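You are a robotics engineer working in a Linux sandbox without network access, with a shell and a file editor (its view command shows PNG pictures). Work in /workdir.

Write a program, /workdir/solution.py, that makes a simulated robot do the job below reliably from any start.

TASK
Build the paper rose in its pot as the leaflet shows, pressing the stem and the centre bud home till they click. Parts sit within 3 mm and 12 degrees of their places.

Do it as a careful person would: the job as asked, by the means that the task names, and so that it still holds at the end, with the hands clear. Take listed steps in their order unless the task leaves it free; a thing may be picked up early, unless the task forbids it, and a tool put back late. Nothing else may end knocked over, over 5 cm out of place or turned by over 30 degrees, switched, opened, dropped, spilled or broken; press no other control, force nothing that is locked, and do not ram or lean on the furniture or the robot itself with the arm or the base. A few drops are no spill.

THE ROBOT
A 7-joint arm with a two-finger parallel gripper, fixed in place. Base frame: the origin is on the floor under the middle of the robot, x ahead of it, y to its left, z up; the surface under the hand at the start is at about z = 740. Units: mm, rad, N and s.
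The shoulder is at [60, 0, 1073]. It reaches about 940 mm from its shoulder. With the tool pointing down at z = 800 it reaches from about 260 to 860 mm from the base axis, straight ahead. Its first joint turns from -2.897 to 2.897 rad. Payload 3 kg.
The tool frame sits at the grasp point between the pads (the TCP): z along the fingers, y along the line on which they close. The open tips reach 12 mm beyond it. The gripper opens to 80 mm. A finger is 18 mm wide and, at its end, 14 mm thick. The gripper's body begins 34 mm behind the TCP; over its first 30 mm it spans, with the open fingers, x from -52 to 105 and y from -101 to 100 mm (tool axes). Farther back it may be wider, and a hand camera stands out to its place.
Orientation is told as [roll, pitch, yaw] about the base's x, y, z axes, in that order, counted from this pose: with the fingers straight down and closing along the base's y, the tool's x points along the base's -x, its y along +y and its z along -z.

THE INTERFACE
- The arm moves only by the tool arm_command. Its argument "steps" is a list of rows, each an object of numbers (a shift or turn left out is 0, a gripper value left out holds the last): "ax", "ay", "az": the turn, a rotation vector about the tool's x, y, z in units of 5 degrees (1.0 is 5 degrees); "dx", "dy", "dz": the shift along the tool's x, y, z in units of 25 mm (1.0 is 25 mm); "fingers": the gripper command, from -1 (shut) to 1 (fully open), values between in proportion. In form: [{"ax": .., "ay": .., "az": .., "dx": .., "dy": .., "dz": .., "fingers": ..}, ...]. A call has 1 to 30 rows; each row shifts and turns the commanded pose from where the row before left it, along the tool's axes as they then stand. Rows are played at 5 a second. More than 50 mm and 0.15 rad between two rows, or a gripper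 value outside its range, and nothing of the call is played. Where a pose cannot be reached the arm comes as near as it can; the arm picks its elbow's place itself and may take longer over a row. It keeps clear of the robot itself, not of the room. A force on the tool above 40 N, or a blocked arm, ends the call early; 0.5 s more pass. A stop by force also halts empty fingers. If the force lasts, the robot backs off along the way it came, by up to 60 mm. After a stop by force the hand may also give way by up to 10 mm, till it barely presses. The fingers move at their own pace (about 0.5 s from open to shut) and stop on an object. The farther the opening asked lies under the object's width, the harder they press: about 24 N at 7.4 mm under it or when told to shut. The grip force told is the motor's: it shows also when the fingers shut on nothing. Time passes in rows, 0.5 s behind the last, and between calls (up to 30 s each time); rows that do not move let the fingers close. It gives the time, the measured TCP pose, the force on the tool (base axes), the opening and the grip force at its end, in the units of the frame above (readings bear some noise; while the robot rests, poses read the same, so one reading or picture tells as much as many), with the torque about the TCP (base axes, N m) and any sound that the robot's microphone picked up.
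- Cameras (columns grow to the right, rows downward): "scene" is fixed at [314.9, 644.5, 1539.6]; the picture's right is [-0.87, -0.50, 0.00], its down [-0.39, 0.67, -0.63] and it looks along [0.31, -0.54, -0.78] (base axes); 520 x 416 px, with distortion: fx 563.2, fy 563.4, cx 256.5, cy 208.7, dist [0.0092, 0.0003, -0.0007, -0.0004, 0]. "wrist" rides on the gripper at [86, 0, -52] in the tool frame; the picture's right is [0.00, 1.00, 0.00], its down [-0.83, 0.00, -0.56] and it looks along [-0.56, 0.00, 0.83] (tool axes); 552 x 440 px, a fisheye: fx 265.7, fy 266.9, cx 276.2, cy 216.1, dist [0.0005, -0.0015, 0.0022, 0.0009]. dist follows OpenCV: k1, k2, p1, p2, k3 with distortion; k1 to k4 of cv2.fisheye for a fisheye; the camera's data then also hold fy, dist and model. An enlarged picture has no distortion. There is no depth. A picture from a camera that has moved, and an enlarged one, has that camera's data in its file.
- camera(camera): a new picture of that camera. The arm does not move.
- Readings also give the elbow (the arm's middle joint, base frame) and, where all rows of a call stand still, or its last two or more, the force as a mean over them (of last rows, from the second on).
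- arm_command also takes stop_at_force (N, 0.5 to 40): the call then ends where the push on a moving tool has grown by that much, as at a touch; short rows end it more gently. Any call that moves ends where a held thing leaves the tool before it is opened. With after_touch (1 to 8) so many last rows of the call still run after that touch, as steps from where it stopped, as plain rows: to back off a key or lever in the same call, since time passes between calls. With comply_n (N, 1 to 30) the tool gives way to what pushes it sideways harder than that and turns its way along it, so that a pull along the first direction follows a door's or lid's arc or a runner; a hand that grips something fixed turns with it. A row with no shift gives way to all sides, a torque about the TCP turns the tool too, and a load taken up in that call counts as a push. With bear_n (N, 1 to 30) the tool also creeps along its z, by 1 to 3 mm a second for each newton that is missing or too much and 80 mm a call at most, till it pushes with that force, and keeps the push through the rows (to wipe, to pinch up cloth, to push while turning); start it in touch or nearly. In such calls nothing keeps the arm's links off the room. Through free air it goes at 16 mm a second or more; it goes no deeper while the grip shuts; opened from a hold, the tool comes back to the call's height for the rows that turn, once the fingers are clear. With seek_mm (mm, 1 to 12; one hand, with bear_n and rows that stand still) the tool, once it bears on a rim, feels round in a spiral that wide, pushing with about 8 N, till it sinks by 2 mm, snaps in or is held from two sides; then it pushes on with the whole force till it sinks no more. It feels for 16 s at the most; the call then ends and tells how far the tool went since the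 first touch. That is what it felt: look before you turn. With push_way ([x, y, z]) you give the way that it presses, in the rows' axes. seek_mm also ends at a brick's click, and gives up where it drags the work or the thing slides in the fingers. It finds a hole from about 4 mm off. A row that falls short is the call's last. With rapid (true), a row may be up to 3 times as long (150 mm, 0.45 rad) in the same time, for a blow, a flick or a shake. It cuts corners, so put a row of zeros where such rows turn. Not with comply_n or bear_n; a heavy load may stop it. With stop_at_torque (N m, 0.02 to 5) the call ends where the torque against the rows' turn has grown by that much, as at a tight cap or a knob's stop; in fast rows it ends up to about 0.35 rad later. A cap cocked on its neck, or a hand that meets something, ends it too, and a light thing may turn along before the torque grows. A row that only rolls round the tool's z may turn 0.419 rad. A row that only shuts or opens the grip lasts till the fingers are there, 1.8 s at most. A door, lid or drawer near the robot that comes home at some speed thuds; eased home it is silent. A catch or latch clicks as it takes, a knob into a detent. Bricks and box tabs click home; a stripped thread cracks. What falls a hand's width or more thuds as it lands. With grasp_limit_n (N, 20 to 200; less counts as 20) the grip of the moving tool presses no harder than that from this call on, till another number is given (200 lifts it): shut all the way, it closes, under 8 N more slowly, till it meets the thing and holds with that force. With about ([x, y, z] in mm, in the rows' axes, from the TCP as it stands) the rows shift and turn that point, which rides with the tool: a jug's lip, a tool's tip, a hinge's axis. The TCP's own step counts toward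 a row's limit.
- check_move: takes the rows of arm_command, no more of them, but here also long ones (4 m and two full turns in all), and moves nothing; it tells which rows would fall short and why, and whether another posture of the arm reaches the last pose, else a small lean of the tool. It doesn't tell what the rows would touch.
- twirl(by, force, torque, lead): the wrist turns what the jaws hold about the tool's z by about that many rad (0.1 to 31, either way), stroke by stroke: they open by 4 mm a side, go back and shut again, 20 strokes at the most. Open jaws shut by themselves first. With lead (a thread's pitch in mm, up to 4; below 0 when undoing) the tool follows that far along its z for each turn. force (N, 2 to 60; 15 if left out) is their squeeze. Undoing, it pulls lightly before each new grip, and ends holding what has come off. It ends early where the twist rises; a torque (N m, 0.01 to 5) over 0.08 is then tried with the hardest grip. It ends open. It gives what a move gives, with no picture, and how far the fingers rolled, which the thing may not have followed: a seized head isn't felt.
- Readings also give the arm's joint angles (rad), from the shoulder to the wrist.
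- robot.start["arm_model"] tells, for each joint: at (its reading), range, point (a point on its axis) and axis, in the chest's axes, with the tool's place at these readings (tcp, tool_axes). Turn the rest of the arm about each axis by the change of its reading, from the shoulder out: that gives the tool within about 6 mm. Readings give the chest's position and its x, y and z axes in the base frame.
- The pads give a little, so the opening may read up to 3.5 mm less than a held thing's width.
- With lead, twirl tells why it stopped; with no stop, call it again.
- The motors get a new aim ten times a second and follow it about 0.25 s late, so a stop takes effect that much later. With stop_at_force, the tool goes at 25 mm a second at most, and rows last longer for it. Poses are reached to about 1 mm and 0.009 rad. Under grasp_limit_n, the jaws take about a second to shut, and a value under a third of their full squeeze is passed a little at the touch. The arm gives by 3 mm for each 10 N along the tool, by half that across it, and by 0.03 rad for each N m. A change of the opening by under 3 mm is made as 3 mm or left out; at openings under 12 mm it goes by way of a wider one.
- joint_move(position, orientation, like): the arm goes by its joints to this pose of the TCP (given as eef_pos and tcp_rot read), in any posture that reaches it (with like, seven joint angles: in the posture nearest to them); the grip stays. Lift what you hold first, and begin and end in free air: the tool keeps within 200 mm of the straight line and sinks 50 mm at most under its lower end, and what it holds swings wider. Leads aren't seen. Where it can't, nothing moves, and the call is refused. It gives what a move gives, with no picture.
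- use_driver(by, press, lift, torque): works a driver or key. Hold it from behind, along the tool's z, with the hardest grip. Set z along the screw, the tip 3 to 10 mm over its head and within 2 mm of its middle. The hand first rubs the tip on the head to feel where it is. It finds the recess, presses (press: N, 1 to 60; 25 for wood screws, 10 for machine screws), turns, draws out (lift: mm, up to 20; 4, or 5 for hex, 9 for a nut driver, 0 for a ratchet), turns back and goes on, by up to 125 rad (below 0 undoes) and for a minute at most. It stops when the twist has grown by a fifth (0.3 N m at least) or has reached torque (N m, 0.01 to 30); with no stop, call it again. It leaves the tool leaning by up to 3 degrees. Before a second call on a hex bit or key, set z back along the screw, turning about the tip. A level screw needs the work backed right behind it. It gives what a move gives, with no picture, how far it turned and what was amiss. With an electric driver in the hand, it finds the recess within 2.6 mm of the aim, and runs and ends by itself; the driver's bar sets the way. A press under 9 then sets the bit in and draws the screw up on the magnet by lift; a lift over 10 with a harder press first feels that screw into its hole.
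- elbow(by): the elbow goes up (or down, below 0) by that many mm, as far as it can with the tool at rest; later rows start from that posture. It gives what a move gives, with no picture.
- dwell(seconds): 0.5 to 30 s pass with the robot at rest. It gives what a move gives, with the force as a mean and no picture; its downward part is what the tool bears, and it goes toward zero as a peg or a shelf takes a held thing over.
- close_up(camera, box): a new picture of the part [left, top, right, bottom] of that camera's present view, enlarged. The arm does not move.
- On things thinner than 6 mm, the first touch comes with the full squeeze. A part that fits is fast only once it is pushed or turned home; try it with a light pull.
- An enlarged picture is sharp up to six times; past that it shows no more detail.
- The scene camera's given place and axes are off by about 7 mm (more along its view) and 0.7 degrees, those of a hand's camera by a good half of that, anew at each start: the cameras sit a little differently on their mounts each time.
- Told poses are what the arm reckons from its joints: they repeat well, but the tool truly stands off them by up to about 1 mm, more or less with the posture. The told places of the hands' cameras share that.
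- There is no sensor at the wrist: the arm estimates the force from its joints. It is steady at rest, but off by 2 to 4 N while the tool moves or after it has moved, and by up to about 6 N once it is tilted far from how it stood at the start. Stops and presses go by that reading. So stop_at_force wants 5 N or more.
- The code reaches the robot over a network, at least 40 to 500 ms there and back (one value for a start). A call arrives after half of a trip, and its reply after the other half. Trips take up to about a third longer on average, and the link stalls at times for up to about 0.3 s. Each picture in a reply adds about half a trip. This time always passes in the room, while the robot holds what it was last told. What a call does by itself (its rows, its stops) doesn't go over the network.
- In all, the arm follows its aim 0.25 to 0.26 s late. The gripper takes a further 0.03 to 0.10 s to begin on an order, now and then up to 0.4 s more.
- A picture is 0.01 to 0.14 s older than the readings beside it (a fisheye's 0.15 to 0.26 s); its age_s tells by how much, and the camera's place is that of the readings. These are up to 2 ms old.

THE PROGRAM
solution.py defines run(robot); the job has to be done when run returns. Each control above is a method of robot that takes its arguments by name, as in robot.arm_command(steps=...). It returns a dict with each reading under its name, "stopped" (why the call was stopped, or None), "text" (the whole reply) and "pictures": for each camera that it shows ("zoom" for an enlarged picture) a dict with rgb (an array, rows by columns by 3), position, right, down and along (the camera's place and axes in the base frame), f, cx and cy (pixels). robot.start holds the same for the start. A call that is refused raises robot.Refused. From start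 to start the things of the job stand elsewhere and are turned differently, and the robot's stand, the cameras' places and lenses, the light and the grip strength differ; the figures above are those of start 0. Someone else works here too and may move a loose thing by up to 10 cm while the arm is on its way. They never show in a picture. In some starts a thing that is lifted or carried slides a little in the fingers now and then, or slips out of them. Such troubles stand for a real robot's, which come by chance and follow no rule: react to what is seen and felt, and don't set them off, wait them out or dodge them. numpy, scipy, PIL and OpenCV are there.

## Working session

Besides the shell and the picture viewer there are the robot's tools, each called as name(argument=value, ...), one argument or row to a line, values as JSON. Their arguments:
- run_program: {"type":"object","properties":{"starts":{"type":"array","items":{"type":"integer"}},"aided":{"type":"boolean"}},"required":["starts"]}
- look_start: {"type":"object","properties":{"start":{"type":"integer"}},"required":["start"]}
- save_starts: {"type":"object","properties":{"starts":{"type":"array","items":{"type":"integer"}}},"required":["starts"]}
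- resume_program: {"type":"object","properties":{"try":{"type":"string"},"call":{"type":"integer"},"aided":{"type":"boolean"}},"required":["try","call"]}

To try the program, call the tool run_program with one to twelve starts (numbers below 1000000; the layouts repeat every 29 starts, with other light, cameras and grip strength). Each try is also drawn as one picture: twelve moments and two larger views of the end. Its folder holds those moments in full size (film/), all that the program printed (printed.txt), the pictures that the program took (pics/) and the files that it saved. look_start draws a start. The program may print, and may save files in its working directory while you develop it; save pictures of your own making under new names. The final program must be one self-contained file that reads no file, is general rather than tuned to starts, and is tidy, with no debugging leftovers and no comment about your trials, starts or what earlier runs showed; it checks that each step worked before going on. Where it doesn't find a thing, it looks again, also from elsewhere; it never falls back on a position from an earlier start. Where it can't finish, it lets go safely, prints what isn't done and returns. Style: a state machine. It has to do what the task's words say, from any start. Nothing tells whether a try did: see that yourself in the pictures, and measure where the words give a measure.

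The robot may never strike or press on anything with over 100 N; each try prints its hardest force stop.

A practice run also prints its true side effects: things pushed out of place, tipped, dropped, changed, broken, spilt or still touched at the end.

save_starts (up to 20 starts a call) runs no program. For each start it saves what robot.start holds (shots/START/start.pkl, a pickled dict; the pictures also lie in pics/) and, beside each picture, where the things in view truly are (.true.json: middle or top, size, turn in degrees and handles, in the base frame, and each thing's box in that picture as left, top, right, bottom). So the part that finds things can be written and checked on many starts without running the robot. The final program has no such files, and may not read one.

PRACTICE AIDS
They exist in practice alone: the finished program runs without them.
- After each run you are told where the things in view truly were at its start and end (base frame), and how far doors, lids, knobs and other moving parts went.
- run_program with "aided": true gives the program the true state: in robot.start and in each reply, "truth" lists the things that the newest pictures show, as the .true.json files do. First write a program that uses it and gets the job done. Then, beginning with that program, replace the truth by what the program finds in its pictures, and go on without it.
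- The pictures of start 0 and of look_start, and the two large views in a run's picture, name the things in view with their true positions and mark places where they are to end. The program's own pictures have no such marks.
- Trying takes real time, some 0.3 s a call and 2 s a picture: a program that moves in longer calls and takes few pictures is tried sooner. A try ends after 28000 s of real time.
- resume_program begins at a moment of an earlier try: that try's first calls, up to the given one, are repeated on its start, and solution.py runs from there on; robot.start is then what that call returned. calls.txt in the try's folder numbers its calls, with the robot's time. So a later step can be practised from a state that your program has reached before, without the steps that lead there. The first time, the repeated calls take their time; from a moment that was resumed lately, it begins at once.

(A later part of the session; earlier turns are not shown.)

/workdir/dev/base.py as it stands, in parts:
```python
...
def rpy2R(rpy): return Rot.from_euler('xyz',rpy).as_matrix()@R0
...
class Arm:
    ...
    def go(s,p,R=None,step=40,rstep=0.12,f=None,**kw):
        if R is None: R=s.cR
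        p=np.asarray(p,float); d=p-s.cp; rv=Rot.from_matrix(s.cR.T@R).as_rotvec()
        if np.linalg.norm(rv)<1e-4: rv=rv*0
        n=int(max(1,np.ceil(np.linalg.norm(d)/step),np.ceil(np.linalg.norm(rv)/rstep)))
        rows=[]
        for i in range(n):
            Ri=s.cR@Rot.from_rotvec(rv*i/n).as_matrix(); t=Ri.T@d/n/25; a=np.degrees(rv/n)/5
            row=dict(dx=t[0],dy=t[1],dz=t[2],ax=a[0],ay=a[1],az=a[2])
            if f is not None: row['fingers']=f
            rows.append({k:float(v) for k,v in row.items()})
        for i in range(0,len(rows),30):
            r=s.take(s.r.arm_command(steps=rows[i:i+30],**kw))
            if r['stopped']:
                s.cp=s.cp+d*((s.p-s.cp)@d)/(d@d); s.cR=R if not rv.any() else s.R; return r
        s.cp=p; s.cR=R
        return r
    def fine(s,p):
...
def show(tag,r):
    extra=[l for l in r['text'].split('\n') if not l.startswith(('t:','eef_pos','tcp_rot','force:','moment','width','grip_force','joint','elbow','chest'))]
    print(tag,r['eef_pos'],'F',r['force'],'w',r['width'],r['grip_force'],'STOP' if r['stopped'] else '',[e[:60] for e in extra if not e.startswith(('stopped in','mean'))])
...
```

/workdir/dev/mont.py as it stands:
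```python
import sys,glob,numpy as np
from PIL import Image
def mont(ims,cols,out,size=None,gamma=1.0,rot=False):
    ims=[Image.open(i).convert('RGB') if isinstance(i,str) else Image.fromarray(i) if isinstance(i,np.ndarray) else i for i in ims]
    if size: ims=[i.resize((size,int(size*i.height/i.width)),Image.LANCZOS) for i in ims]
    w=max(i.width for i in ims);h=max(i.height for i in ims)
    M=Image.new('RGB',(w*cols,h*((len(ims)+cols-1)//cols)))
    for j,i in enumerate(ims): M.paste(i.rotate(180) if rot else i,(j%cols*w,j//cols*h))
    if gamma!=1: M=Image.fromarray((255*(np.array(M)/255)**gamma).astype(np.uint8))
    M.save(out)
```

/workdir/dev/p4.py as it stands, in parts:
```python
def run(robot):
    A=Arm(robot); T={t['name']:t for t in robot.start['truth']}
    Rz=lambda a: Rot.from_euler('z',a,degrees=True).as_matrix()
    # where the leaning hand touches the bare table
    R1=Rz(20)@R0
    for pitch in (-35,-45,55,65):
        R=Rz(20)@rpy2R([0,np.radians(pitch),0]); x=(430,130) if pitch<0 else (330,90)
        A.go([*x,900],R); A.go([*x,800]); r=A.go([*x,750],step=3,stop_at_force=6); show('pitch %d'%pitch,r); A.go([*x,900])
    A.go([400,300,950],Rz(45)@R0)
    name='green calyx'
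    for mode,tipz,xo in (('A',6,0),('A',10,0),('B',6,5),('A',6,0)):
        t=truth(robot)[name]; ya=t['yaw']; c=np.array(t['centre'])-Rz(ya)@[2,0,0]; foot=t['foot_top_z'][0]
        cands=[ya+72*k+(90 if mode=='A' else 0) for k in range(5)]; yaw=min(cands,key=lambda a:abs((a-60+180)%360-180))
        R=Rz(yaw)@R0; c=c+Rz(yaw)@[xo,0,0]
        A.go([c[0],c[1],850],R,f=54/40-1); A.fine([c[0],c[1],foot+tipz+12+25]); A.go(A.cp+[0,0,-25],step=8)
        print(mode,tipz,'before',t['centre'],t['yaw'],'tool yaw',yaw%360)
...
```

View /workdir/pics/a.png

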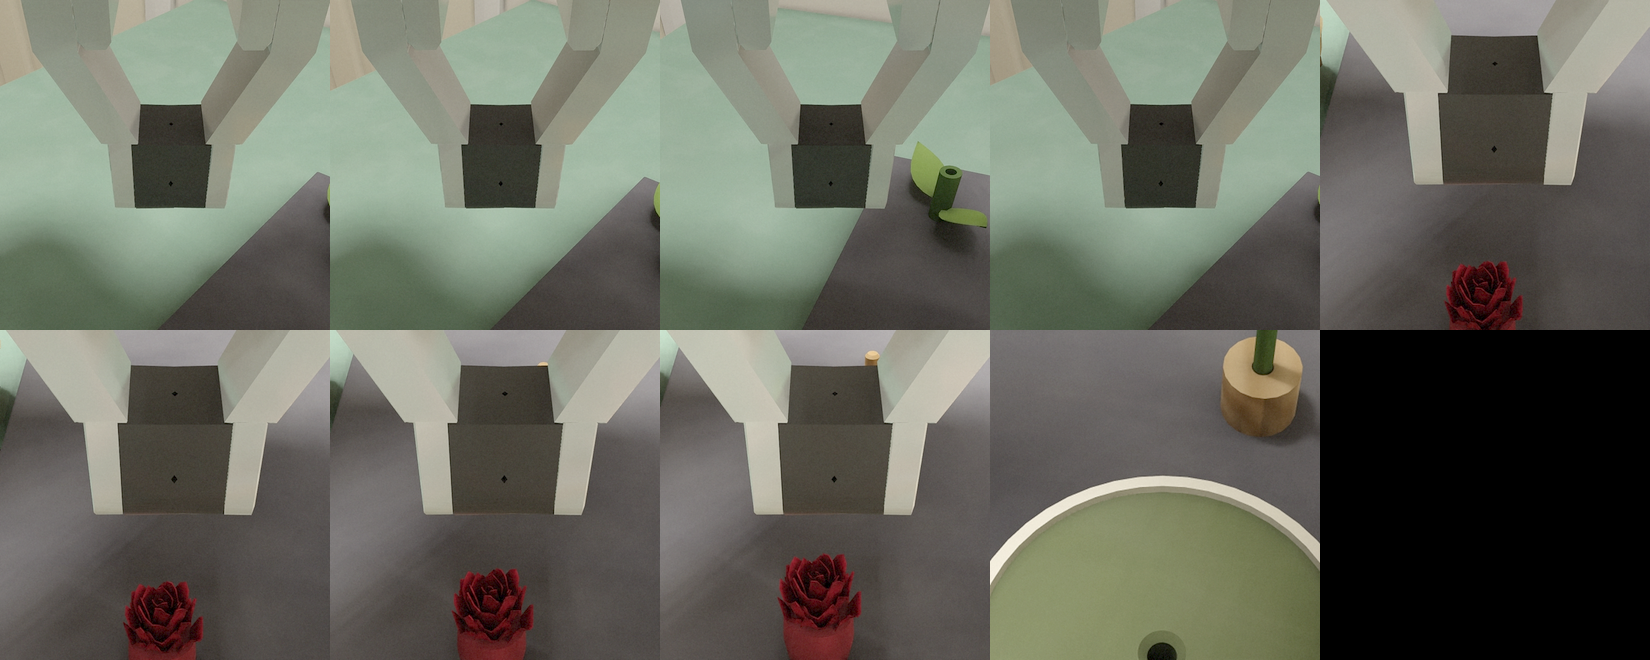

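```bash
cd /workdir; python3 - <<'E'
s=open('dev/base.py').read()
s=s.replace("        s.cp=p; s.cR=R\n","            if 'out of reach' in r['text']: print('REACH',[l for l in r['text'].split('\\n') if 'reach' in l]); s.cp=s.p.copy(); s.cR=s.R.copy(); return r\n        s.cp=p; s.cR=R\n")
open('dev/base.py','w').write(s)
s=open('dev/p4.py').read()
s=s.replace("for pitch in (-35,-45,55,65):","for pitch in (-42,-50,50,58,66):").replace("R=Rz(20)@rpy2R([0,np.radians(pitch),0]); x=(430,130) if pitch<0 else (330,90)","R=Rz(-10)@rpy2R([0,np.radians(pitch),0]); x=(620,-30) if pitch<0 else (400,-30)").replace("A.go([*x,900],R); A.go([*x,800])","A.go([*x,900],R); A.go([*x,810])").replace("show('pitch %d'%pitch,r);","show('pitch %d'%pitch,r); print(r['tcp_rot'],r['joint angles']);")
open('dev/p4.py','w').write(s)
E
cat dev/base.py dev/p4.py > solution.py
```

```text
(no output)
```

run_program(
  starts=[1],
  aided=true,
)

```text
start 1: the program ran to its end; ended at 201 s after 210 calls; force stops 0; side effects: none; picture: runs/015_start1/film.png
truly, at the start (base frame, mm): leaf sprig middle [422.0, 695.0, 764.0], turned -98.0 degrees; green calyx middle [301.0, 607.0, 759.0], turned -150.0 degrees; white petal layer middle [716.0, 387.0, 760.0], turned -120.0 degrees; cream petal layer middle [349.0, 438.0, 751.0], turned -119.0 degrees; pale pink petal layer middle [629.0, 365.0, 760.0], turned -153.0 degrees; deep pink petal layer middle [611.0, 229.0, 760.0], turned 173.0 degrees; red petal layer middle [451.0, 241.0, 751.0], turned -75.0 degrees; rose stem middle [525.0, 588.0, 798.0], turned -45.0 degrees; centre bud middle [521.0, 394.0, 764.0], turned -45.0 degrees
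truly, at the end (base frame, mm): leaf sprig middle [422.0, 695.0, 764.0], turned -98.0 degrees; green calyx middle [290.0, 607.0, 759.0], turned -147.0 degrees; white petal layer middle [716.0, 388.0, 760.0], turned -120.0 degrees; cream petal layer middle [349.0, 438.0, 751.0], turned -119.0 degrees; pale pink petal layer middle [629.0, 365.0, 760.0], turned -153.0 degrees; deep pink petal layer middle [611.0, 229.0, 760.0], turned 172.0 degrees; red petal layer middle [451.0, 241.0, 751.0], turned -75.0 degrees; rose stem middle [578.0, 493.0, 824.0], turned -45.0 degrees; centre bud middle [578.0, 493.0, 880.0], turned -41.0 degrees; plaster-filled flower pot middle [578.0, 493.0, 774.0], turned -45.0 degrees; rose project board middle [549.0, 465.0, 754.0], turned -45.0 degrees; rose leaflet middle [744.0, 655.0, 873.0], turned -49.0 degrees
0 tilt 0
A 10 before [298.0, 607.0, 759.0] -150.0 tool yaw 84.0
 grip [299.4, 607.8, 771.1] F [-0.4, 0.6, -0.2] w 35.2 17.9  []
    [299.3, 607.8, 771.1] F [-0.4, 0.6, -0.2] w 35.2 17.5  []
   TRUE green calyx [295.0, 608.0, 760.0] yaw -149.0 tilt 7
   TRUE green calyx [295.0, 607.0, 820.0] yaw -149.0 tilt 7
 push [300.1, 607.5, 771.0] F [-0.9, -0.7, 1.2] w 35.2 17.8 STOP []
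   TRUE green calyx [296.0, 607.0, 760.0] yaw -149.0 tilt 7
B 6 before [294.0, 607.0, 759.0] -149.0 tool yaw 67.0
 grip [298.0, 612.6, 767.5] F [-1.2, -0.5, 0.4] w 38.9 17.8  []
    [297.9, 612.6, 767.4] F [-1.2, -0.6, 0.4] w 38.9 17.7  []
   TRUE green calyx [294.0, 607.0, 760.0] yaw -149.0 tilt 1
   TRUE green calyx [294.0, 607.0, 820.0] yaw -149.0 tilt 1
 push [298.1, 613.1, 766.7] F [-1.1, 0.9, -0.1] w 38.9 17.6 STOP []
   TRUE green calyx [294.0, 607.0, 759.0] yaw -149.0 tilt 3
A 6 before [294.0, 606.0, 759.0] -149.0 tool yaw 85.0
 grip [295.7, 606.9, 767.1] F [-0.2, -0.3, 0.1] w 35.2 17.8  []
    [295.7, 606.9, 767.1] F [-0.2, -0.3, 0.1] w 35.2 17.9  []
   TRUE green calyx [291.0, 607.0, 760.0] yaw -147.0 tilt 7
   TRUE green calyx [291.0, 607.0, 820.0] yaw -147.0 tilt 7
 push [295.9, 607.0, 767.0] F [-1.2, -1.5, 1.5] w 35.2 17.0 STOP []
   TRUE green calyx [291.0, 607.0, 760.0] yaw -147.0 tilt 7
down [577.8, 493.4, 868.6] F [0.5, -0.3, 1.0] w 5.2 22.4 STOP []
press [578.7, 493.9, 866.9] F [-1.4, -2.2, 13.7] w 5.2 22.1  ['heard: snap']
bud grip 24 [520.5, 395.0, 785.6] F [-0.9, 0.6, -0.1] w 15.6 18.8  []
   TRUE centre bud [521.0, 394.0, 765.0] yaw -45.0 tilt 2
bud grip 21 [520.3, 395.1, 782.2] F [-0.1, 0.5, 0.7] w 15.8 17.9  []
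   TRUE centre bud [521.0, 394.0, 765.0] yaw -44.0 tilt 1
bud grip 18 [520.0, 394.7, 778.7] F [-1.0, 0.0, 0.6] w 16.1 18.3  []
   TRUE centre bud [521.0, 394.0, 765.0] yaw -44.0 tilt 0
bud grip 14 [520.7, 394.7, 775.2] F [-2.3, 0.1, -1.1] w 16.1 17.2  []
   TRUE centre bud [522.0, 394.0, 765.0] yaw -44.0 tilt 0
   TRUE centre bud [579.0, 492.0, 893.0] yaw -44.0 tilt 0
bud down [577.9, 493.0, 894.4] F [-1.7, 0.4, 0.3] w 16.1 16.8  []
   TRUE centre bud [578.0, 492.0, 884.0] yaw -44.0 tilt 0
   TRUE centre bud [578.0, 493.0, 882.0] yaw -42.0 tilt 0
touch [577.4, 495.1, 908.0] F [-0.6, 0.4, 0.9] w 0.0 0.1 STOP ['heard: snap']
   TRUE centre bud [578.0, 493.0, 880.0] yaw -42.0 tilt 0
press [577.8, 495.4, 907.9] F [-0.8, 0.4, 14.9] w 0.0 0.0  []
   TRUE centre bud [578.0, 493.0, 880.0] yaw -41.0 tilt 0
   TRUE centre bud [578.0, 493.0, 880.0] yaw -41.0 tilt 0
```

```bash
cd /workdir; head -36 runs/015_start1/printed.txt; python3 -c "
import sys; sys.path.insert(0,'dev')
from mont import *
L=pickle=__import__('pickle').load(open('runs/015_start1/log.pkl','rb'))
mont([l['pic']['rgb'] for l in L],5,'pics/a.png',size=330,gamma=0.6,rot=True)"
```

```text
pitch -42 [619.3, -29.4, 767.3] F [-3.6, 0.6, 4.4] w 80.0 0.1 STOP []
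[0.0, -0.731, -0.173] [-1.251, 1.119, 1.03, 2.257, -2.527, 0.74, 1.761]
pitch -50 [619.7, -30.0, 781.4] F [-3.2, 1.3, 4.4] w 80.0 0.0 STOP []
[-0.003, -0.873, -0.171] [-1.363, 1.243, 1.096, 2.323, -2.737, 0.862, 1.772]
pitch 50 [399.7, -29.1, 750.7] F [-0.1, -0.9, -2.3] w 80.0 0.0  []
[0.0, 0.869, -0.173] [-1.244, 1.161, 1.047, 2.171, -0.806, 1.529, 0.712]
pitch 58 [399.4, -29.3, 759.9] F [-0.8, -2.3, -0.8] w 80.0 0.0 STOP []
[0.002, 1.007, -0.173] [-1.187, 1.187, 1.025, 2.08, -0.712, 1.656, 0.689]
pitch 66 [399.9, -29.4, 768.2] F [-1.1, -0.8, -1.9] w 80.0 0.0 STOP []
[-0.008, 1.149, -0.185] [-1.121, 1.218, 0.993, 1.977, -0.627, 1.787, 0.681]
A 6 before [301.0, 607.0, 759.0] -150.0 tool yaw 84.0
 grip [302.3, 608.1, 767.4] F [-0.4, -0.7, 0.0] w 35.9 17.9  []
    [302.2, 608.1, 767.4] F [-0.4, -0.8, 0.0] w 35.9 17.7  []
   TRUE green calyx [298.0, 607.0, 759.0] yaw -150.0 tilt 0
   TRUE green calyx [298.0, 607.0, 819.0] yaw -150.0 tilt 0
 push [302.2, 607.7, 767.2] F [-1.0, 0.7, 0.7] w 35.9 17.7 STOP []
   TRUE green calyx [298.0, 607.0, 759.0] yaw -150.0 tilt 0
A 10 before [298.0, 607.0, 759.0] -150.0 tool yaw 84.0
 grip [299.4, 607.8, 771.1] F [-0.4, 0.6, -0.2] w 35.2 17.9  []
    [299.3, 607.8, 771.1] F [-0.4, 0.6, -0.2] w 35.2 17.5  []
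   TRUE green calyx [295.0, 608.0, 760.0] yaw -149.0 tilt 7
   TRUE green calyx [295.0, 607.0, 820.0] yaw -149.0 tilt 7
 push [300.1, 607.5, 771.0] F [-0.9, -0.7, 1.2] w 35.2 17.8 STOP []
   TRUE green calyx [296.0, 607.0, 760.0] yaw -149.0 tilt 7
B 6 before [294.0, 607.0, 759.0] -149.0 tool yaw 67.0
 grip [298.0, 612.6, 767.5] F [-1.2, -0.5, 0.4] w 38.9 17.8  []
    [297.9, 612.6, 767.4] F [-1.2, -0.6, 0.4] w 38.9 17.7  []
   TRUE green calyx [294.0, 607.0, 760.0] yaw -149.0 tilt 1
   TRUE green calyx [294.0, 607.0, 820.0] yaw -149.0 tilt 1
 push [298.1, 613.1, 766.7] F [-1.1, 0.9, -0.1] w 38.9 17.6 STOP []
   TRUE green calyx [294.0, 607.0, 759.0] yaw -149.0 tilt 3
A 6 before [294.0, 606.0, 759.0] -149.0 tool yaw 85.0
 grip [295.7, 606.9, 767.1] F [-0.2, -0.3, 0.1] w 35.2 17.8  []
    [295.7, 606.9, 767.1] F [-0.2, -0.3, 0.1] w 35.2 17.9  []
   TRUE green calyx [291.0, 607.0, 760.0] yaw -147.0 tilt 7
   TRUE green calyx [291.0, 607.0, 820.0] yaw -147.0 tilt 7
```

View /workdir/pics/a.png

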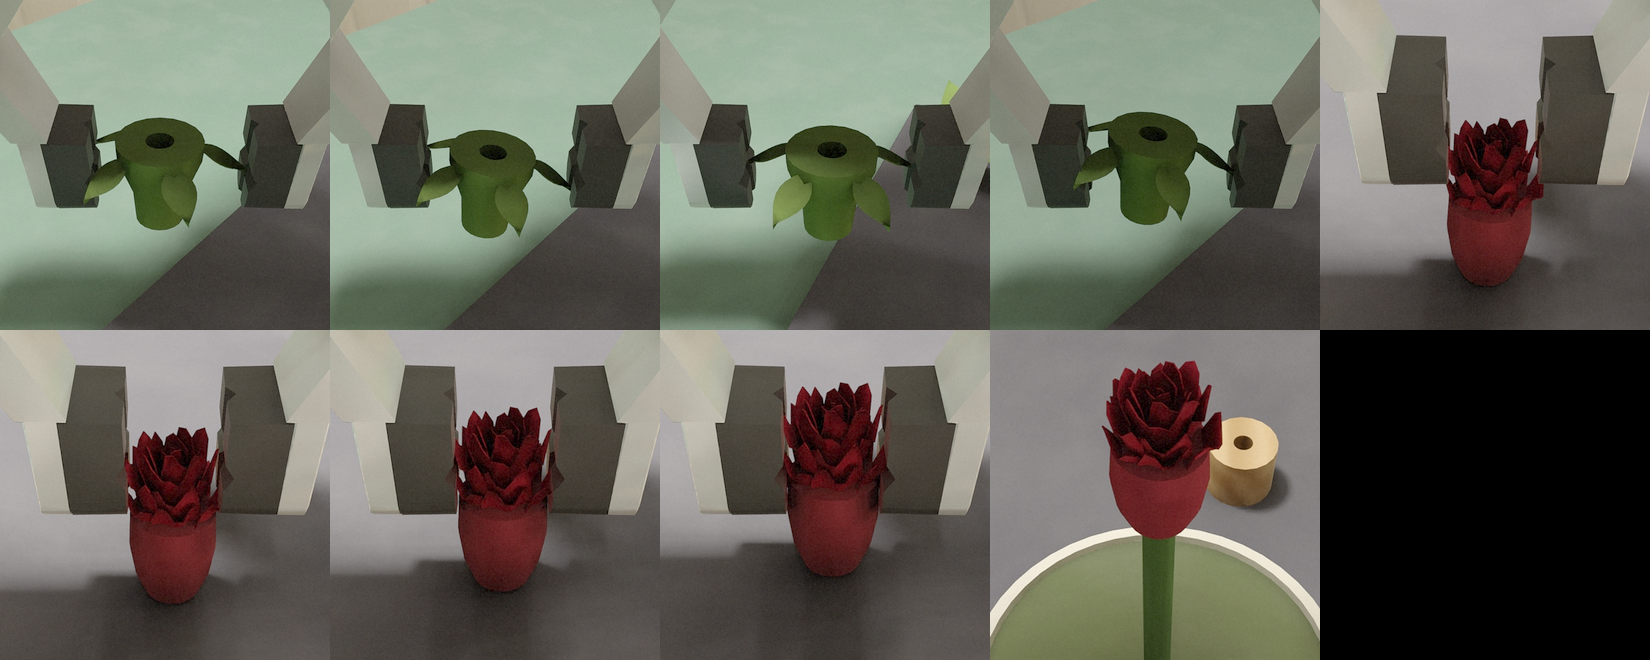

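```bash
cd /workdir; ls; ls dev runs; cat dev/base.py; cat dev/off.py; cat dev/mont.py
```

```text
dev
pics
runs
shots
solution.py
start0
summ.py
dev:
base.py
cal1.py
cups.pkl
cups2.pkl
e1.py
e2.py
e3.py
e4.py
e4b.py
e4c.py
e5.py
fitcup.py
fitcup2.py
fitrest.py
he.pkl
mont.py
off.py
p1.py
p2.py
p3.py
p4.py
rest.pkl
rest.txt
vis0.py

runs:
003_start0
004_start0
005_start0
006_start0
007_start0
008_start1
009_start0
010_start0
011_start0
012_start0
013_start0
014_start1
015_start1
import numpy as np, cv2, pickle
from scipy.spatial.transform import Rotation as Rot
R0=np.diag([-1.,1.,-1.])
def rpy2R(rpy): return Rot.from_euler('xyz',rpy).as_matrix()@R0
def R2rpy(R): return Rot.from_matrix(R@R0.T).as_euler('xyz')
class Arm:
    def __init__(s,robot):
        s.r=robot; s.take(robot.start); s.cp=s.p.copy(); s.cR=s.R.copy()
        w=robot.start['pictures']['wrist']; s.w=w
        s.camp=s.R.T@(w['position']-s.p); s.camR=s.R.T@np.array([w['right'],w['down'],w['along']]).T
        s.log=[]
    def take(s,r):
        s.last=r; s.p=np.array(r['eef_pos']); s.R=rpy2R(r['tcp_rot']); return r
    def go(s,p,R=None,step=40,rstep=0.12,f=None,**kw):
        if R is None: R=s.cR
        p=np.asarray(p,float); d=p-s.cp; rv=Rot.from_matrix(s.cR.T@R).as_rotvec()
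        if np.linalg.norm(rv)<1e-4: rv=rv*0
        n=int(max(1,np.ceil(np.linalg.norm(d)/step),np.ceil(np.linalg.norm(rv)/rstep)))
        rows=[]
        for i in range(n):
            Ri=s.cR@Rot.from_rotvec(rv*i/n).as_matrix(); t=Ri.T@d/n/25; a=np.degrees(rv/n)/5
            row=dict(dx=t[0],dy=t[1],dz=t[2],ax=a[0],ay=a[1],az=a[2])
            if f is not None: row['fingers']=f
            rows.append({k:float(v) for k,v in row.items()})
        for i in range(0,len(rows),30):
            r=s.take(s.r.arm_command(steps=rows[i:i+30],**kw))
            if r['stopped']:
                s.cp=s.cp+d*((s.p-s.cp)@d)/(d@d); s.cR=R if not rv.any() else s.R; return r
            if 'out of reach' in r['text']: print('REACH',[l for l in r['text'].split('\n') if 'reach' in l]); s.cp=s.p.copy(); s.cR=s.R.copy(); return r
        s.cp=p; s.cR=R
        return r
    def fine(s,p):
        p=np.asarray(p,float); s.go(p)
        for i in range(5):
            e=p-s.p
            if np.linalg.norm(e[:2])<0.25: break
            s.go(s.cp+e*[.8,.8,0])
    def grip(s,w,**kw): return s.take(s.r.arm_command(steps=[{'fingers':w/40-1}],**kw))
    def px(s,P):
        c=s.camR.T@(s.R.T@(np.asarray(P,float)-s.p)-s.camp); w=s.w
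        rr=np.hypot(c[0],c[1]); th=np.arctan2(rr,c[2]); k=w['dist']
        td=th*(1+k[0]*th**2+k[1]*th**4+k[2]*th**6+k[3]*th**8)
        return np.array([w['cx']+w['f']*td*c[0]/max(rr,1e-9),w['cy']+w['fy']*td*c[1]/max(rr,1e-9)]),np.linalg.norm(c)
    def zoom(s,P,rad,tag=''):
        u,d=s.px(P); h=rad/d*s.w['f']
        r=s.r.close_up(camera='wrist',box=np.clip([u[0]-h,u[1]-h,u[0]+h,u[1]+h],0,[552,440,552,440]).tolist())
        z=r['pictures']['zoom']; s.log.append(dict(tag=tag,pic=z,p=s.p.copy(),R=s.R.copy(),truth=r.get('truth'),width=s.last['width'])); return z
    def aim(s,P,dist,R,dirt=(-0.3,0,0.95)):
        d=np.array(dirt); d=d/np.linalg.norm(d)
        return np.asarray(P,float)-R@(s.camp+d*dist)
    def save(s): pickle.dump(s.log,open('log.pkl','wb'))
def show(tag,r):
    extra=[l for l in r['text'].split('\n') if not l.startswith(('t:','eef_pos','tcp_rot','force:','moment','width','grip_force','joint','elbow','chest'))]
    print(tag,r['eef_pos'],'F',r['force'],'w',r['width'],r['grip_force'],'STOP' if r['stopped'] else '',[e[:60] for e in extra if not e.startswith(('stopped in','mean'))])
def truth(robot,name=None):
    T={}
    for c in ('scene','wrist'):
        for t in robot.close_up(camera=c,box=[0,0,500,400]).get('truth',[]): T[t['name']]=t
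    if name: t=T.get(name,{}); print('   TRUE',name,t.get('centre'),'yaw',t.get('yaw'),'tilt',t.get('tilt'))
    return T
import numpy as np, cv2, json, glob, pickle, sys
from PIL import Image
from scipy.spatial.transform import Rotation as Rot
from scipy.optimize import least_squares
from scipy import ndimage as ndi
R0=np.diag([-1.,1.,-1.])
def rpy2R(rpy): return Rot.from_euler('xyz',rpy).as_matrix()@R0
def loadpic(f):
    d=json.load(open(f[:-4]+'.json')); d['rgb']=np.array(Image.open(f).convert('RGB'))
    for k in ('position','right','down','along'): d[k]=np.array(d[k])
    d['file']=f
    return d
def zooms(run): return [loadpic(f) for f in sorted(glob.glob(f'/workdir/runs/{run}*/pics/*zoom.png'))]
def camRp(d,he=np.zeros(6)):
    R=np.array([d['right'],d['down'],d['along']]).T; u,_,vt=np.linalg.svd(R); R=u@vt
    return R@Rot.from_rotvec(he[3:6]).as_matrix(), d['position']+R@he[:3]
def proj(d,P,he=np.zeros(6)):
    R,p=camRp(d,he); c=(P-p)@R; return d['f']*c[...,:2]/c[...,2:]+[d['cx'],d['cy']]
def samp(img,uv): return cv2.remap(img,uv[...,0].astype(np.float32),uv[...,1].astype(np.float32),cv2.INTER_LINEAR,borderMode=cv2.BORDER_REPLICATE)
import sys,glob,numpy as np
from PIL import Image
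def mont(ims,cols,out,size=None,gamma=1.0,rot=False):
    ims=[Image.open(i).convert('RGB') if isinstance(i,str) else Image.fromarray(i) if isinstance(i,np.ndarray) else i for i in ims]
    if size: ims=[i.resize((size,int(size*i.height/i.width)),Image.LANCZOS) for i in ims]
    w=max(i.width for i in ims);h=max(i.height for i in ims)
    M=Image.new('RGB',(w*cols,h*((len(ims)+cols-1)//cols)))
    for j,i in enumerate(ims): M.paste(i.rotate(180) if rot else i,(j%cols*w,j//cols*h))
    if gamma!=1: M=Image.fromarray((255*(np.array(M)/255)**gamma).astype(np.uint8))
    M.save(out)
```

```bash
cd /workdir; cat dev/vis0.py; cat dev/fitcup2.py; cat dev/fitrest.py; cat dev/cal1.py
```

```text
# prototype: meshes, contour points, edge search
from off import *
def grid(P,wrap=False):
    a,b=P.shape[:2]; i,j=np.meshgrid(np.arange(a-1),np.arange(b if wrap else b-1),indexing='ij'); k=(j+1)%b
    q=np.stack([i*b+j,i*b+k,(i+1)*b+k,(i+1)*b+j],-1).reshape(-1,4)
    return P.reshape(-1,3),np.r_[q[:,[0,1,2]],q[:,[0,2,3]]]
def lathe(prof,n=20):
    a=np.arange(n)*2*np.pi/n; r,z=np.array(prof,float).T
    return grid(np.stack([np.outer(r,np.cos(a)),np.outer(r,np.sin(a)),np.outer(z,np.ones(n))],-1),True)
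def join(ms):
    off=np.cumsum([0]+[len(v) for v,f in ms]); return np.concatenate([v for v,f in ms]),np.concatenate([f+o for (v,f),o in zip(ms,off)])
def Rz(a): c,s=np.cos(a),np.sin(a); return np.array([[c,-s,0],[s,c,0],[0,0,1]])
def five(m): return [(m[0]@Rz(k*2*np.pi/5).T,m[1]) for k in range(5)]
def topo(F):
    d={}
    for i,f in enumerate(F):
        for a,b in ((0,1),(1,2),(2,0)): d.setdefault((min(f[a],f[b]),max(f[a],f[b])),[]).append(i)
    return np.array(list(d)),np.array([(v[0],v[-1]) for v in d.values()])
def depth_at(uv,tri,iz):
    a,b,c=tri[:,0],tri[:,1],tri[:,2]; e1=b-a; e2=c-a; det=e1[:,0]*e2[:,1]-e1[:,1]*e2[:,0]; det=np.where(abs(det)<1e-9,1e-9,det)
    dx=uv[:,None,0]-a[:,0]; dy=uv[:,None,1]-a[:,1]
    s=(dx*e2[:,1]-dy*e2[:,0])/det; t=(dy*e1[:,0]-dx*e1[:,1])/det
    z=np.where((s>=0)&(t>=0)&(s+t<=1),iz[:,0]+s*(iz[:,1]-iz[:,0])+t*(iz[:,2]-iz[:,0]),1e-9).max(1)
    return 1/z
def contour(V,F,E,EF,R,p,d,spacing=9):
    C=(V-p)@R; U=d['f']*C[:,:2]/C[:,2:]+[d['cx'],d['cy']]
    N=np.cross(C[F[:,1]]-C[F[:,0]],C[F[:,2]]-C[F[:,0]]); N/=np.linalg.norm(N,axis=1)[:,None]+1e-12; front=(N*C[F[:,0]]).sum(1)>0
    crease=(N[EF[:,0]]*N[EF[:,1]]).sum(1)<0.5
    sel=np.where((EF[:,0]==EF[:,1])|(front[EF[:,0]]!=front[EF[:,1]])|crease)[0]
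    L=np.linalg.norm(U[E[sel,0]]-U[E[sel,1]],axis=1); cum=np.r_[0,np.cumsum(L)]; s=np.arange(spacing/2,cum[-1],spacing); k=np.searchsorted(cum,s)-1
    t=(s-cum[k])/L[k]; e=E[sel[k]]
    c=C[e[:,0]]*(1-t[:,None])+C[e[:,1]]*t[:,None]; u=d['f']*c[:,:2]/c[:,2:]+[d['cx'],d['cy']]
    T=U[e[:,1]]-U[e[:,0]]; n=np.c_[T[:,1],-T[:,0]]/L[k][:,None]
    tri=U[F]; iz=1/C[F][:,:,2]; za=depth_at(u+n*1.2,tri,iz); zb=depth_at(u-n*1.2,tri,iz)
    n*=np.where(za>=zb,1,-1)[:,None]; far=np.maximum(za,zb); near=np.minimum(za,zb)
    outer=far>1e8; ok=(near>c[:,2]-1.2)|(far>c[:,2]+1.5)&(near>c[:,2]-4)
    ok&=outer|(far>c[:,2]+3)|crease[sel[k]]
    h,w=d['rgb'].shape[:2]; ok&=(u>6).all(1)&(u<[w-6,h-6]).all(1)
    return e[ok],t[ok],u[ok],n[ok],outer[ok]
def feat(d):
    if 'feat' not in d: d['feat']=cv2.GaussianBlur(d['rgb'].astype(np.float32),(0,0),0.8)
    return d['feat']
MIX=np.array([[1/3,1/3,1/3],[1.3,-1.3,0],[-.65,-.65,1.3]]).T
def search(d,u,n,w,sig):
    s=np.arange(-w,w+.01,.5); t=np.c_[-n[:,1],n[:,0]]; f=feat(d)
    pr=sum(samp(f,u[:,None]+n[:,None]*s[None,:,None]+t[:,None]*k) for k in (-3,-1.5,0,1.5,3))/5
    dp=ndi.gaussian_filter1d(pr,2,axis=1,order=1)*2
    g=np.linalg.norm(dp@MIX,axis=2); gl=np.linalg.norm((dp/(ndi.gaussian_filter1d(pr,4,axis=1)+12))@MIX,axis=2)
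    pk=(g>=np.roll(g,1,1))&(g>np.roll(g,-1,1)); pk[:,[0,-1]]=False
    st=gl/(gl+.04); sc=st**2*pk*np.exp(-s**2/2/sig**2); k=sc.argmax(1).clip(1,len(s)-2); i=np.arange(len(u))
    a,b,c=g[i,k-1],g[i,k],g[i,k+1]; off=s[k]+.25*(a-c)/np.minimum(a-2*b+c,-1e-9)
    return off.clip(-w,w),st[i,k]**2*pk[i,k]
def shapefit(meshf,x0,prior,Z,he,pose0,sched=(14,10,7,5,4,3,2.5,2,2),out=None,free=(0,1,3)):
    """pose: x,y,z,yaw (+ base rotation); per view a camera shift"""
    nx=len(x0); V,F=meshf(x0); E,EF=topo(F); base=pose0[4] if len(pose0)>4 else np.eye(3)
    x=np.r_[x0,pose0[:4],np.zeros(3*len(Z))]; xp=x.copy(); pw=np.r_[prior,[2,2,.3,.03],np.ones(3*len(Z))*.5]
    cams=[camRp(d,he) for d in Z]
    def world(x): return meshf(x[:nx])[0]@(Rz(x[nx+3])@base).T+x[nx:nx+3]
    for sig in sched:
        W=world(x); obs=[]
        for j,d in enumerate(Z):
            R,p=cams[j]; e,t,u,n,o=contour(W,F,E,EF,R,p+x[nx+4+3*j:nx+7+3*j],d)
            off,wt=search(d,u,n,2.5*sig+1,sig); obs.append((e,t,u+n*off[:,None],n,np.sqrt(wt)*np.where(o,1,.6),o))
        def res(x):
            W=world(x); r=[]
            for j,(d,(e,t,q,n,wt,o)) in enumerate(zip(Z,obs)):
                R,p=cams[j]; c=(W[e[:,0]]*(1-t[:,None])+W[e[:,1]]*t[:,None]-p-x[nx+4+3*j:nx+7+3*j])@R
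                r.append(((d['f']*c[:,:2]/c[:,2:]+[d['cx'],d['cy']]-q)*n).sum(1)*c[:,2]/d['f'])
            return np.concatenate(r)
        wt=np.concatenate([o[4] for o in obs]); r0=res(x); J=np.array([(res(x+1e-4*np.eye(len(x))[i])-r0)/1e-4 for i in range(len(x))]).T
        dx=np.zeros(len(x)); sc=sig*.06
        for it in range(8):
            r=r0+J@dx; w2=wt**2/(1+(r/sc)**2)/.35**2
            dx=np.linalg.solve(J.T@(J*w2[:,None])+np.diag(1/pw**2),-J.T@(w2*r0)-(x-xp)/pw**2)
        x=x+dx
    r=res(x); print('med |r| mm',np.median(abs(r[wt>.3])).round(3),'p80',np.percentile(abs(r[wt>.3]),80).round(3),'pose',x[nx:nx+3].round(2),np.degrees(x[nx+3]).round(1),'shift rms',x[nx+4:].std().round(2))
    ims=[]; W=world(x)
    for j,d in enumerate(Z):
        R,p=cams[j]; e,t,u,n,o=contour(W,F,E,EF,R,p+x[nx+4+3*j:nx+7+3*j],d,6)
        im=(255*(d['rgb']/255)**.7).astype(np.uint8)
        for a,b in zip(u,o): cv2.circle(im,tuple(np.round(a*8).astype(int)),12,(0,255,255) if b else (255,255,0),-1,cv2.LINE_AA,3)
        ims.append(im)
    return x[:nx],ims
from vis0 import *
from mont import mont
from fitcup import sets,HE
import fitcup
def cup(x):
    R,rd,za,zb,ra,rb,rc,W,p1,p2,z0,H=x[:12]; P=np.reshape(x[12:],(5,7)); hole=3.35; td=2.5
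    u=np.linspace(-1,1,9); ms=[]
    for k,(dz,dz1,dz2,dr,dr1,dr2,da) in enumerate(P):
        zr=H+dz+dz1*u-(za+dz2)*u**2-zb*u**4
        v=np.array([0,.2,.45,.75,1])[:,None]
        z=z0+(zr-z0)*v; h=(z-z0)/(H-z0)
        r=rd+(R-rd)*(h+h*(1-h)*(p1+p2*(1-2*h)))+v**.5*(ra*u+rb*u**2)+v**4*rc*u**2+v*v*(dr+dr1*u+dr2*u*u)
        th=u*W+k*2*np.pi/5+da*v/R
        ms.append(grid(np.stack([r*np.cos(th),r*np.sin(th),z],-1)))
    return join(ms+[lathe([(hole,0),(rd,0),(rd,td),(hole,td),(hole,0)])])
if __name__=='__main__':
  res={}; IM=[]; old=pickle.load(open('cups.pkl','rb'))
  for n,(Z,h,pose,R) in sets.items():
    o=old[n]; x0=np.r_[o[0],o[1],4.5,3.5,.3,.4,.8,.75,.9,.5,0.5,22.7,np.zeros(35)]; pr=np.r_[1,1,3,3,1,1,1,.04,.4,.4,.4,.5,np.tile([.8,.8,1,.5,.5,.5,.7],5)]
    pose=np.array(pose,float); pose[3]=np.radians(pose[3]); pose[2]+=.3
    x,ims=shapefit(cup,x0,pr,Z,HE[h],pose,sched=(14,12,10,10,8,7,5,4,3,2.5,2)); print(n,x[:12].round(2).tolist()); print(x[12:].reshape(5,7).round(1).tolist()); res[n]=x; IM+=[ims[3],ims[6],ims[8]]
  mont(IM,5,'../pics/a.png',size=400,rot=True); pickle.dump(res,open('cups2.pkl','wb'))
from vis0 import *
from mont import mont
from fitcup import HE,z8,z9,z10
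def leaf(r0,r1,z0,z1,arch,W,pw,fold,n=9):
    s=np.linspace(0,1,n)[:,None]; u=np.array([-1,0,1.]); w=W*np.sin(np.pi*(.02+.975*s)**pw)
    return grid(np.stack([r0+(r1-r0)*s+0*u,w*u,z0+(z1-z0)*s+4*arch*s*(1-s)+fold*w*abs(u)],-1))
def calyx(x):
    hole,r0,r1,z1,r2,z2,H=x[:7]
    return join(five(leaf(*x[7:],n=7))+[lathe([(hole,0),(r0,0),(r1,z1),(r2,z2),(r2,H),(hole,H),(hole,0)])])
def sprig(x):
    hole,r,H=x[:3]; a=leaf(*x[3:11]); b=leaf(*x[11:19])
    return join([a,(b[0]@Rz(np.pi).T,b[1]),lathe([(hole,0),(r,0),(r,H),(hole,H),(hole,0)])])
def bud(x):
    r0,r1,z1,r2,z2,r3,z3,r4,r5,r6,H=x
    return lathe([(0.01,0),(r0,0),(r1,z1),(r2,z2),(r3,z3),(r4,z3+2),(r5,z3+7),(r6,H),(0.01,H)])
def pot(x):
    ri,ro,zp,zl,rb,rt,hc,hh,hz=x
    return lathe([(rb,-44),(rt,zl),(ro,zl),(ro,0),(ri,0),(ri,zp),(hc,zp),(hh,hz),(hh,-20)],40)
if __name__=='__main__':
  IM=[]; res={}
  x,ims=shapefit(calyx,np.array([3.4,6.5,7,8,10,17,20,9,21.5,17,13,1.5,4,.8,0]),np.array([.3,1,1,2,1,1,.3,1,1,1,2,1,1,.2,.3]),z9[:9],HE[0],[460,68,740.3,np.radians(-34)]); print('calyx',x.round(2).tolist()); IM+=[ims[i] for i in (1,4,6,7,8)]; res['calyx']=x
  x,ims=shapefit(sprig,np.array([3.4,6.8,30,6,44,8,20,2,11.5,.85,0,6,44,12,28,2,11.5,.85,0]),np.array([.3,.5,.3]+[1,1,4,4,2,1,.2,.3]*2),z10[:9],HE[0],[686,428,749.3,np.radians(-109)],sched=(20,20,14,14,10,10,7,5,4,3,2,2)); print('sprig',x.round(2).tolist()); IM+=[ims[i] for i in (1,4,6,7,8)]; res['sprig']=x
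  x,ims=shapefit(bud,np.array([5.5,7.5,6,8.3,12,8,18,8,7,4.5,31]),np.array([1,1,2,1,2,1,1,1,1,1,1]),z8[22:28],HE[1],[521,394,749.3,0]); print('bud',x.round(2).tolist()); IM+=[ims[i] for i in (0,3,5)]; res['bud']=x
  B=Rot.from_euler('y',89,degrees=True).as_matrix()
  x,ims=shapefit(bud,x,np.array([1,1,2,1,2,1,1,1,1,1,1]),z9[9:18],HE[0],[569+15,177-5,757.3,np.radians(162),B],sched=(40,40,30,20,20,14,10,7,5,4,3,2,2)); print('bud',x.round(2).tolist()); IM+=[ims[i] for i in (0,1,8)]; res['bud2']=x
  x,ims=shapefit(pot,np.array([42,46,-1.5,-9,37,43,5.5,3.4,-4]),np.array([1,1,1,2,2,2,1,.5,1]),zooms('007'),HE[0],[657,190,799.6,0]); print('pot',x.round(2).tolist()); IM+=[ims[i] for i in (0,5,13,15)]; res['pot']=x
  mont(IM,5,'../pics/b.png',size=400,rot=True); pickle.dump(res,open('rest.pkl','wb'))
from off import *
def cal(Z,c0,verbose=True):
    a=np.linspace(0,2*np.pi,120,endpoint=False); ring=np.c_[np.cos(a),np.sin(a),0*a]
    def model(x,d):
        c=x[6:9]; R,p=camRp(d,x[:6]); 
        near=(ring@(p-c))>x[9]
        return c+ring*x[9]-np.outer(~near,[0,0,x[10]])
    x=np.r_[np.zeros(6),c0,42.5,2]
    for it,w in enumerate((40,15,6,6)):
        obs=[]
        for d in Z:
            im=cv2.GaussianBlur(d['rgb'].astype(np.float32),(0,0),1.0); g=(im[...,2]+3)/(im[...,1]+3)
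            u=proj(d,model(x,d),x[:6]); t=np.roll(u,-1,0)-np.roll(u,1,0); n=np.c_[t[:,1],-t[:,0]]; n/=np.linalg.norm(n,axis=1)[:,None]
            n*=np.sign(((u-u.mean(0))*n).sum(1))[:,None]
            s=np.arange(-w,w+.01,.25); pr=samp(g if it<2 else im[...,2].copy(),u[:,None]+n[:,None]*s[None,:,None])
            if it<2: 
                th=np.median(g[int(u[:,1].mean())+40:int(u[:,1].mean())+80,int(u[:,0].mean())-30:int(u[:,0].mean())+30])+0.17
                k=(pr>th).argmax(1)
            else:
                lo=pr[:,:4].mean(1,keepdims=True); hi=pr.max(1,keepdims=True)
                pr=samp(g,u[:,None]+n[:,None]*s[None,:,None]); k=ndi.gaussian_filter1d(pr,2,axis=1,order=1).argmax(1)
            obs.append((u+n*s[k][:,None],n))
        def res(x): return np.concatenate([((proj(d,model(x,d),x[:6])-o)*n).sum(1)*np.linalg.norm(d['position']-x[6:9])/d['f'] for d,(o,n) in zip(Z,obs)])
        x=least_squares(res,x,loss='soft_l1',f_scale=.3,x_scale=[1,1,1,.005,.005,.005,1,1,1,1,1]).x
    print('he',x[:3].round(2),np.degrees(x[3:6]).round(3),'pot',x[6:].round(2))
    r=res(x).reshape(len(Z),-1)
    if verbose:
      for ri,(o,n) in zip(r,obs):
        Am=np.c_[n,np.ones(len(n))]; b=np.linalg.lstsq(Am,ri,rcond=None)[0]; print(b.round(2),(ri-Am@b).std().round(3))
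    return x
if __name__=='__main__':
    x0=cal(zooms('007'),[657,190,799]); x1=cal(zooms('008')[:10],[578.2,493.4,799])
    pickle.dump({0:x0[:6],1:x1[:6]},open('he.pkl','wb'))
```

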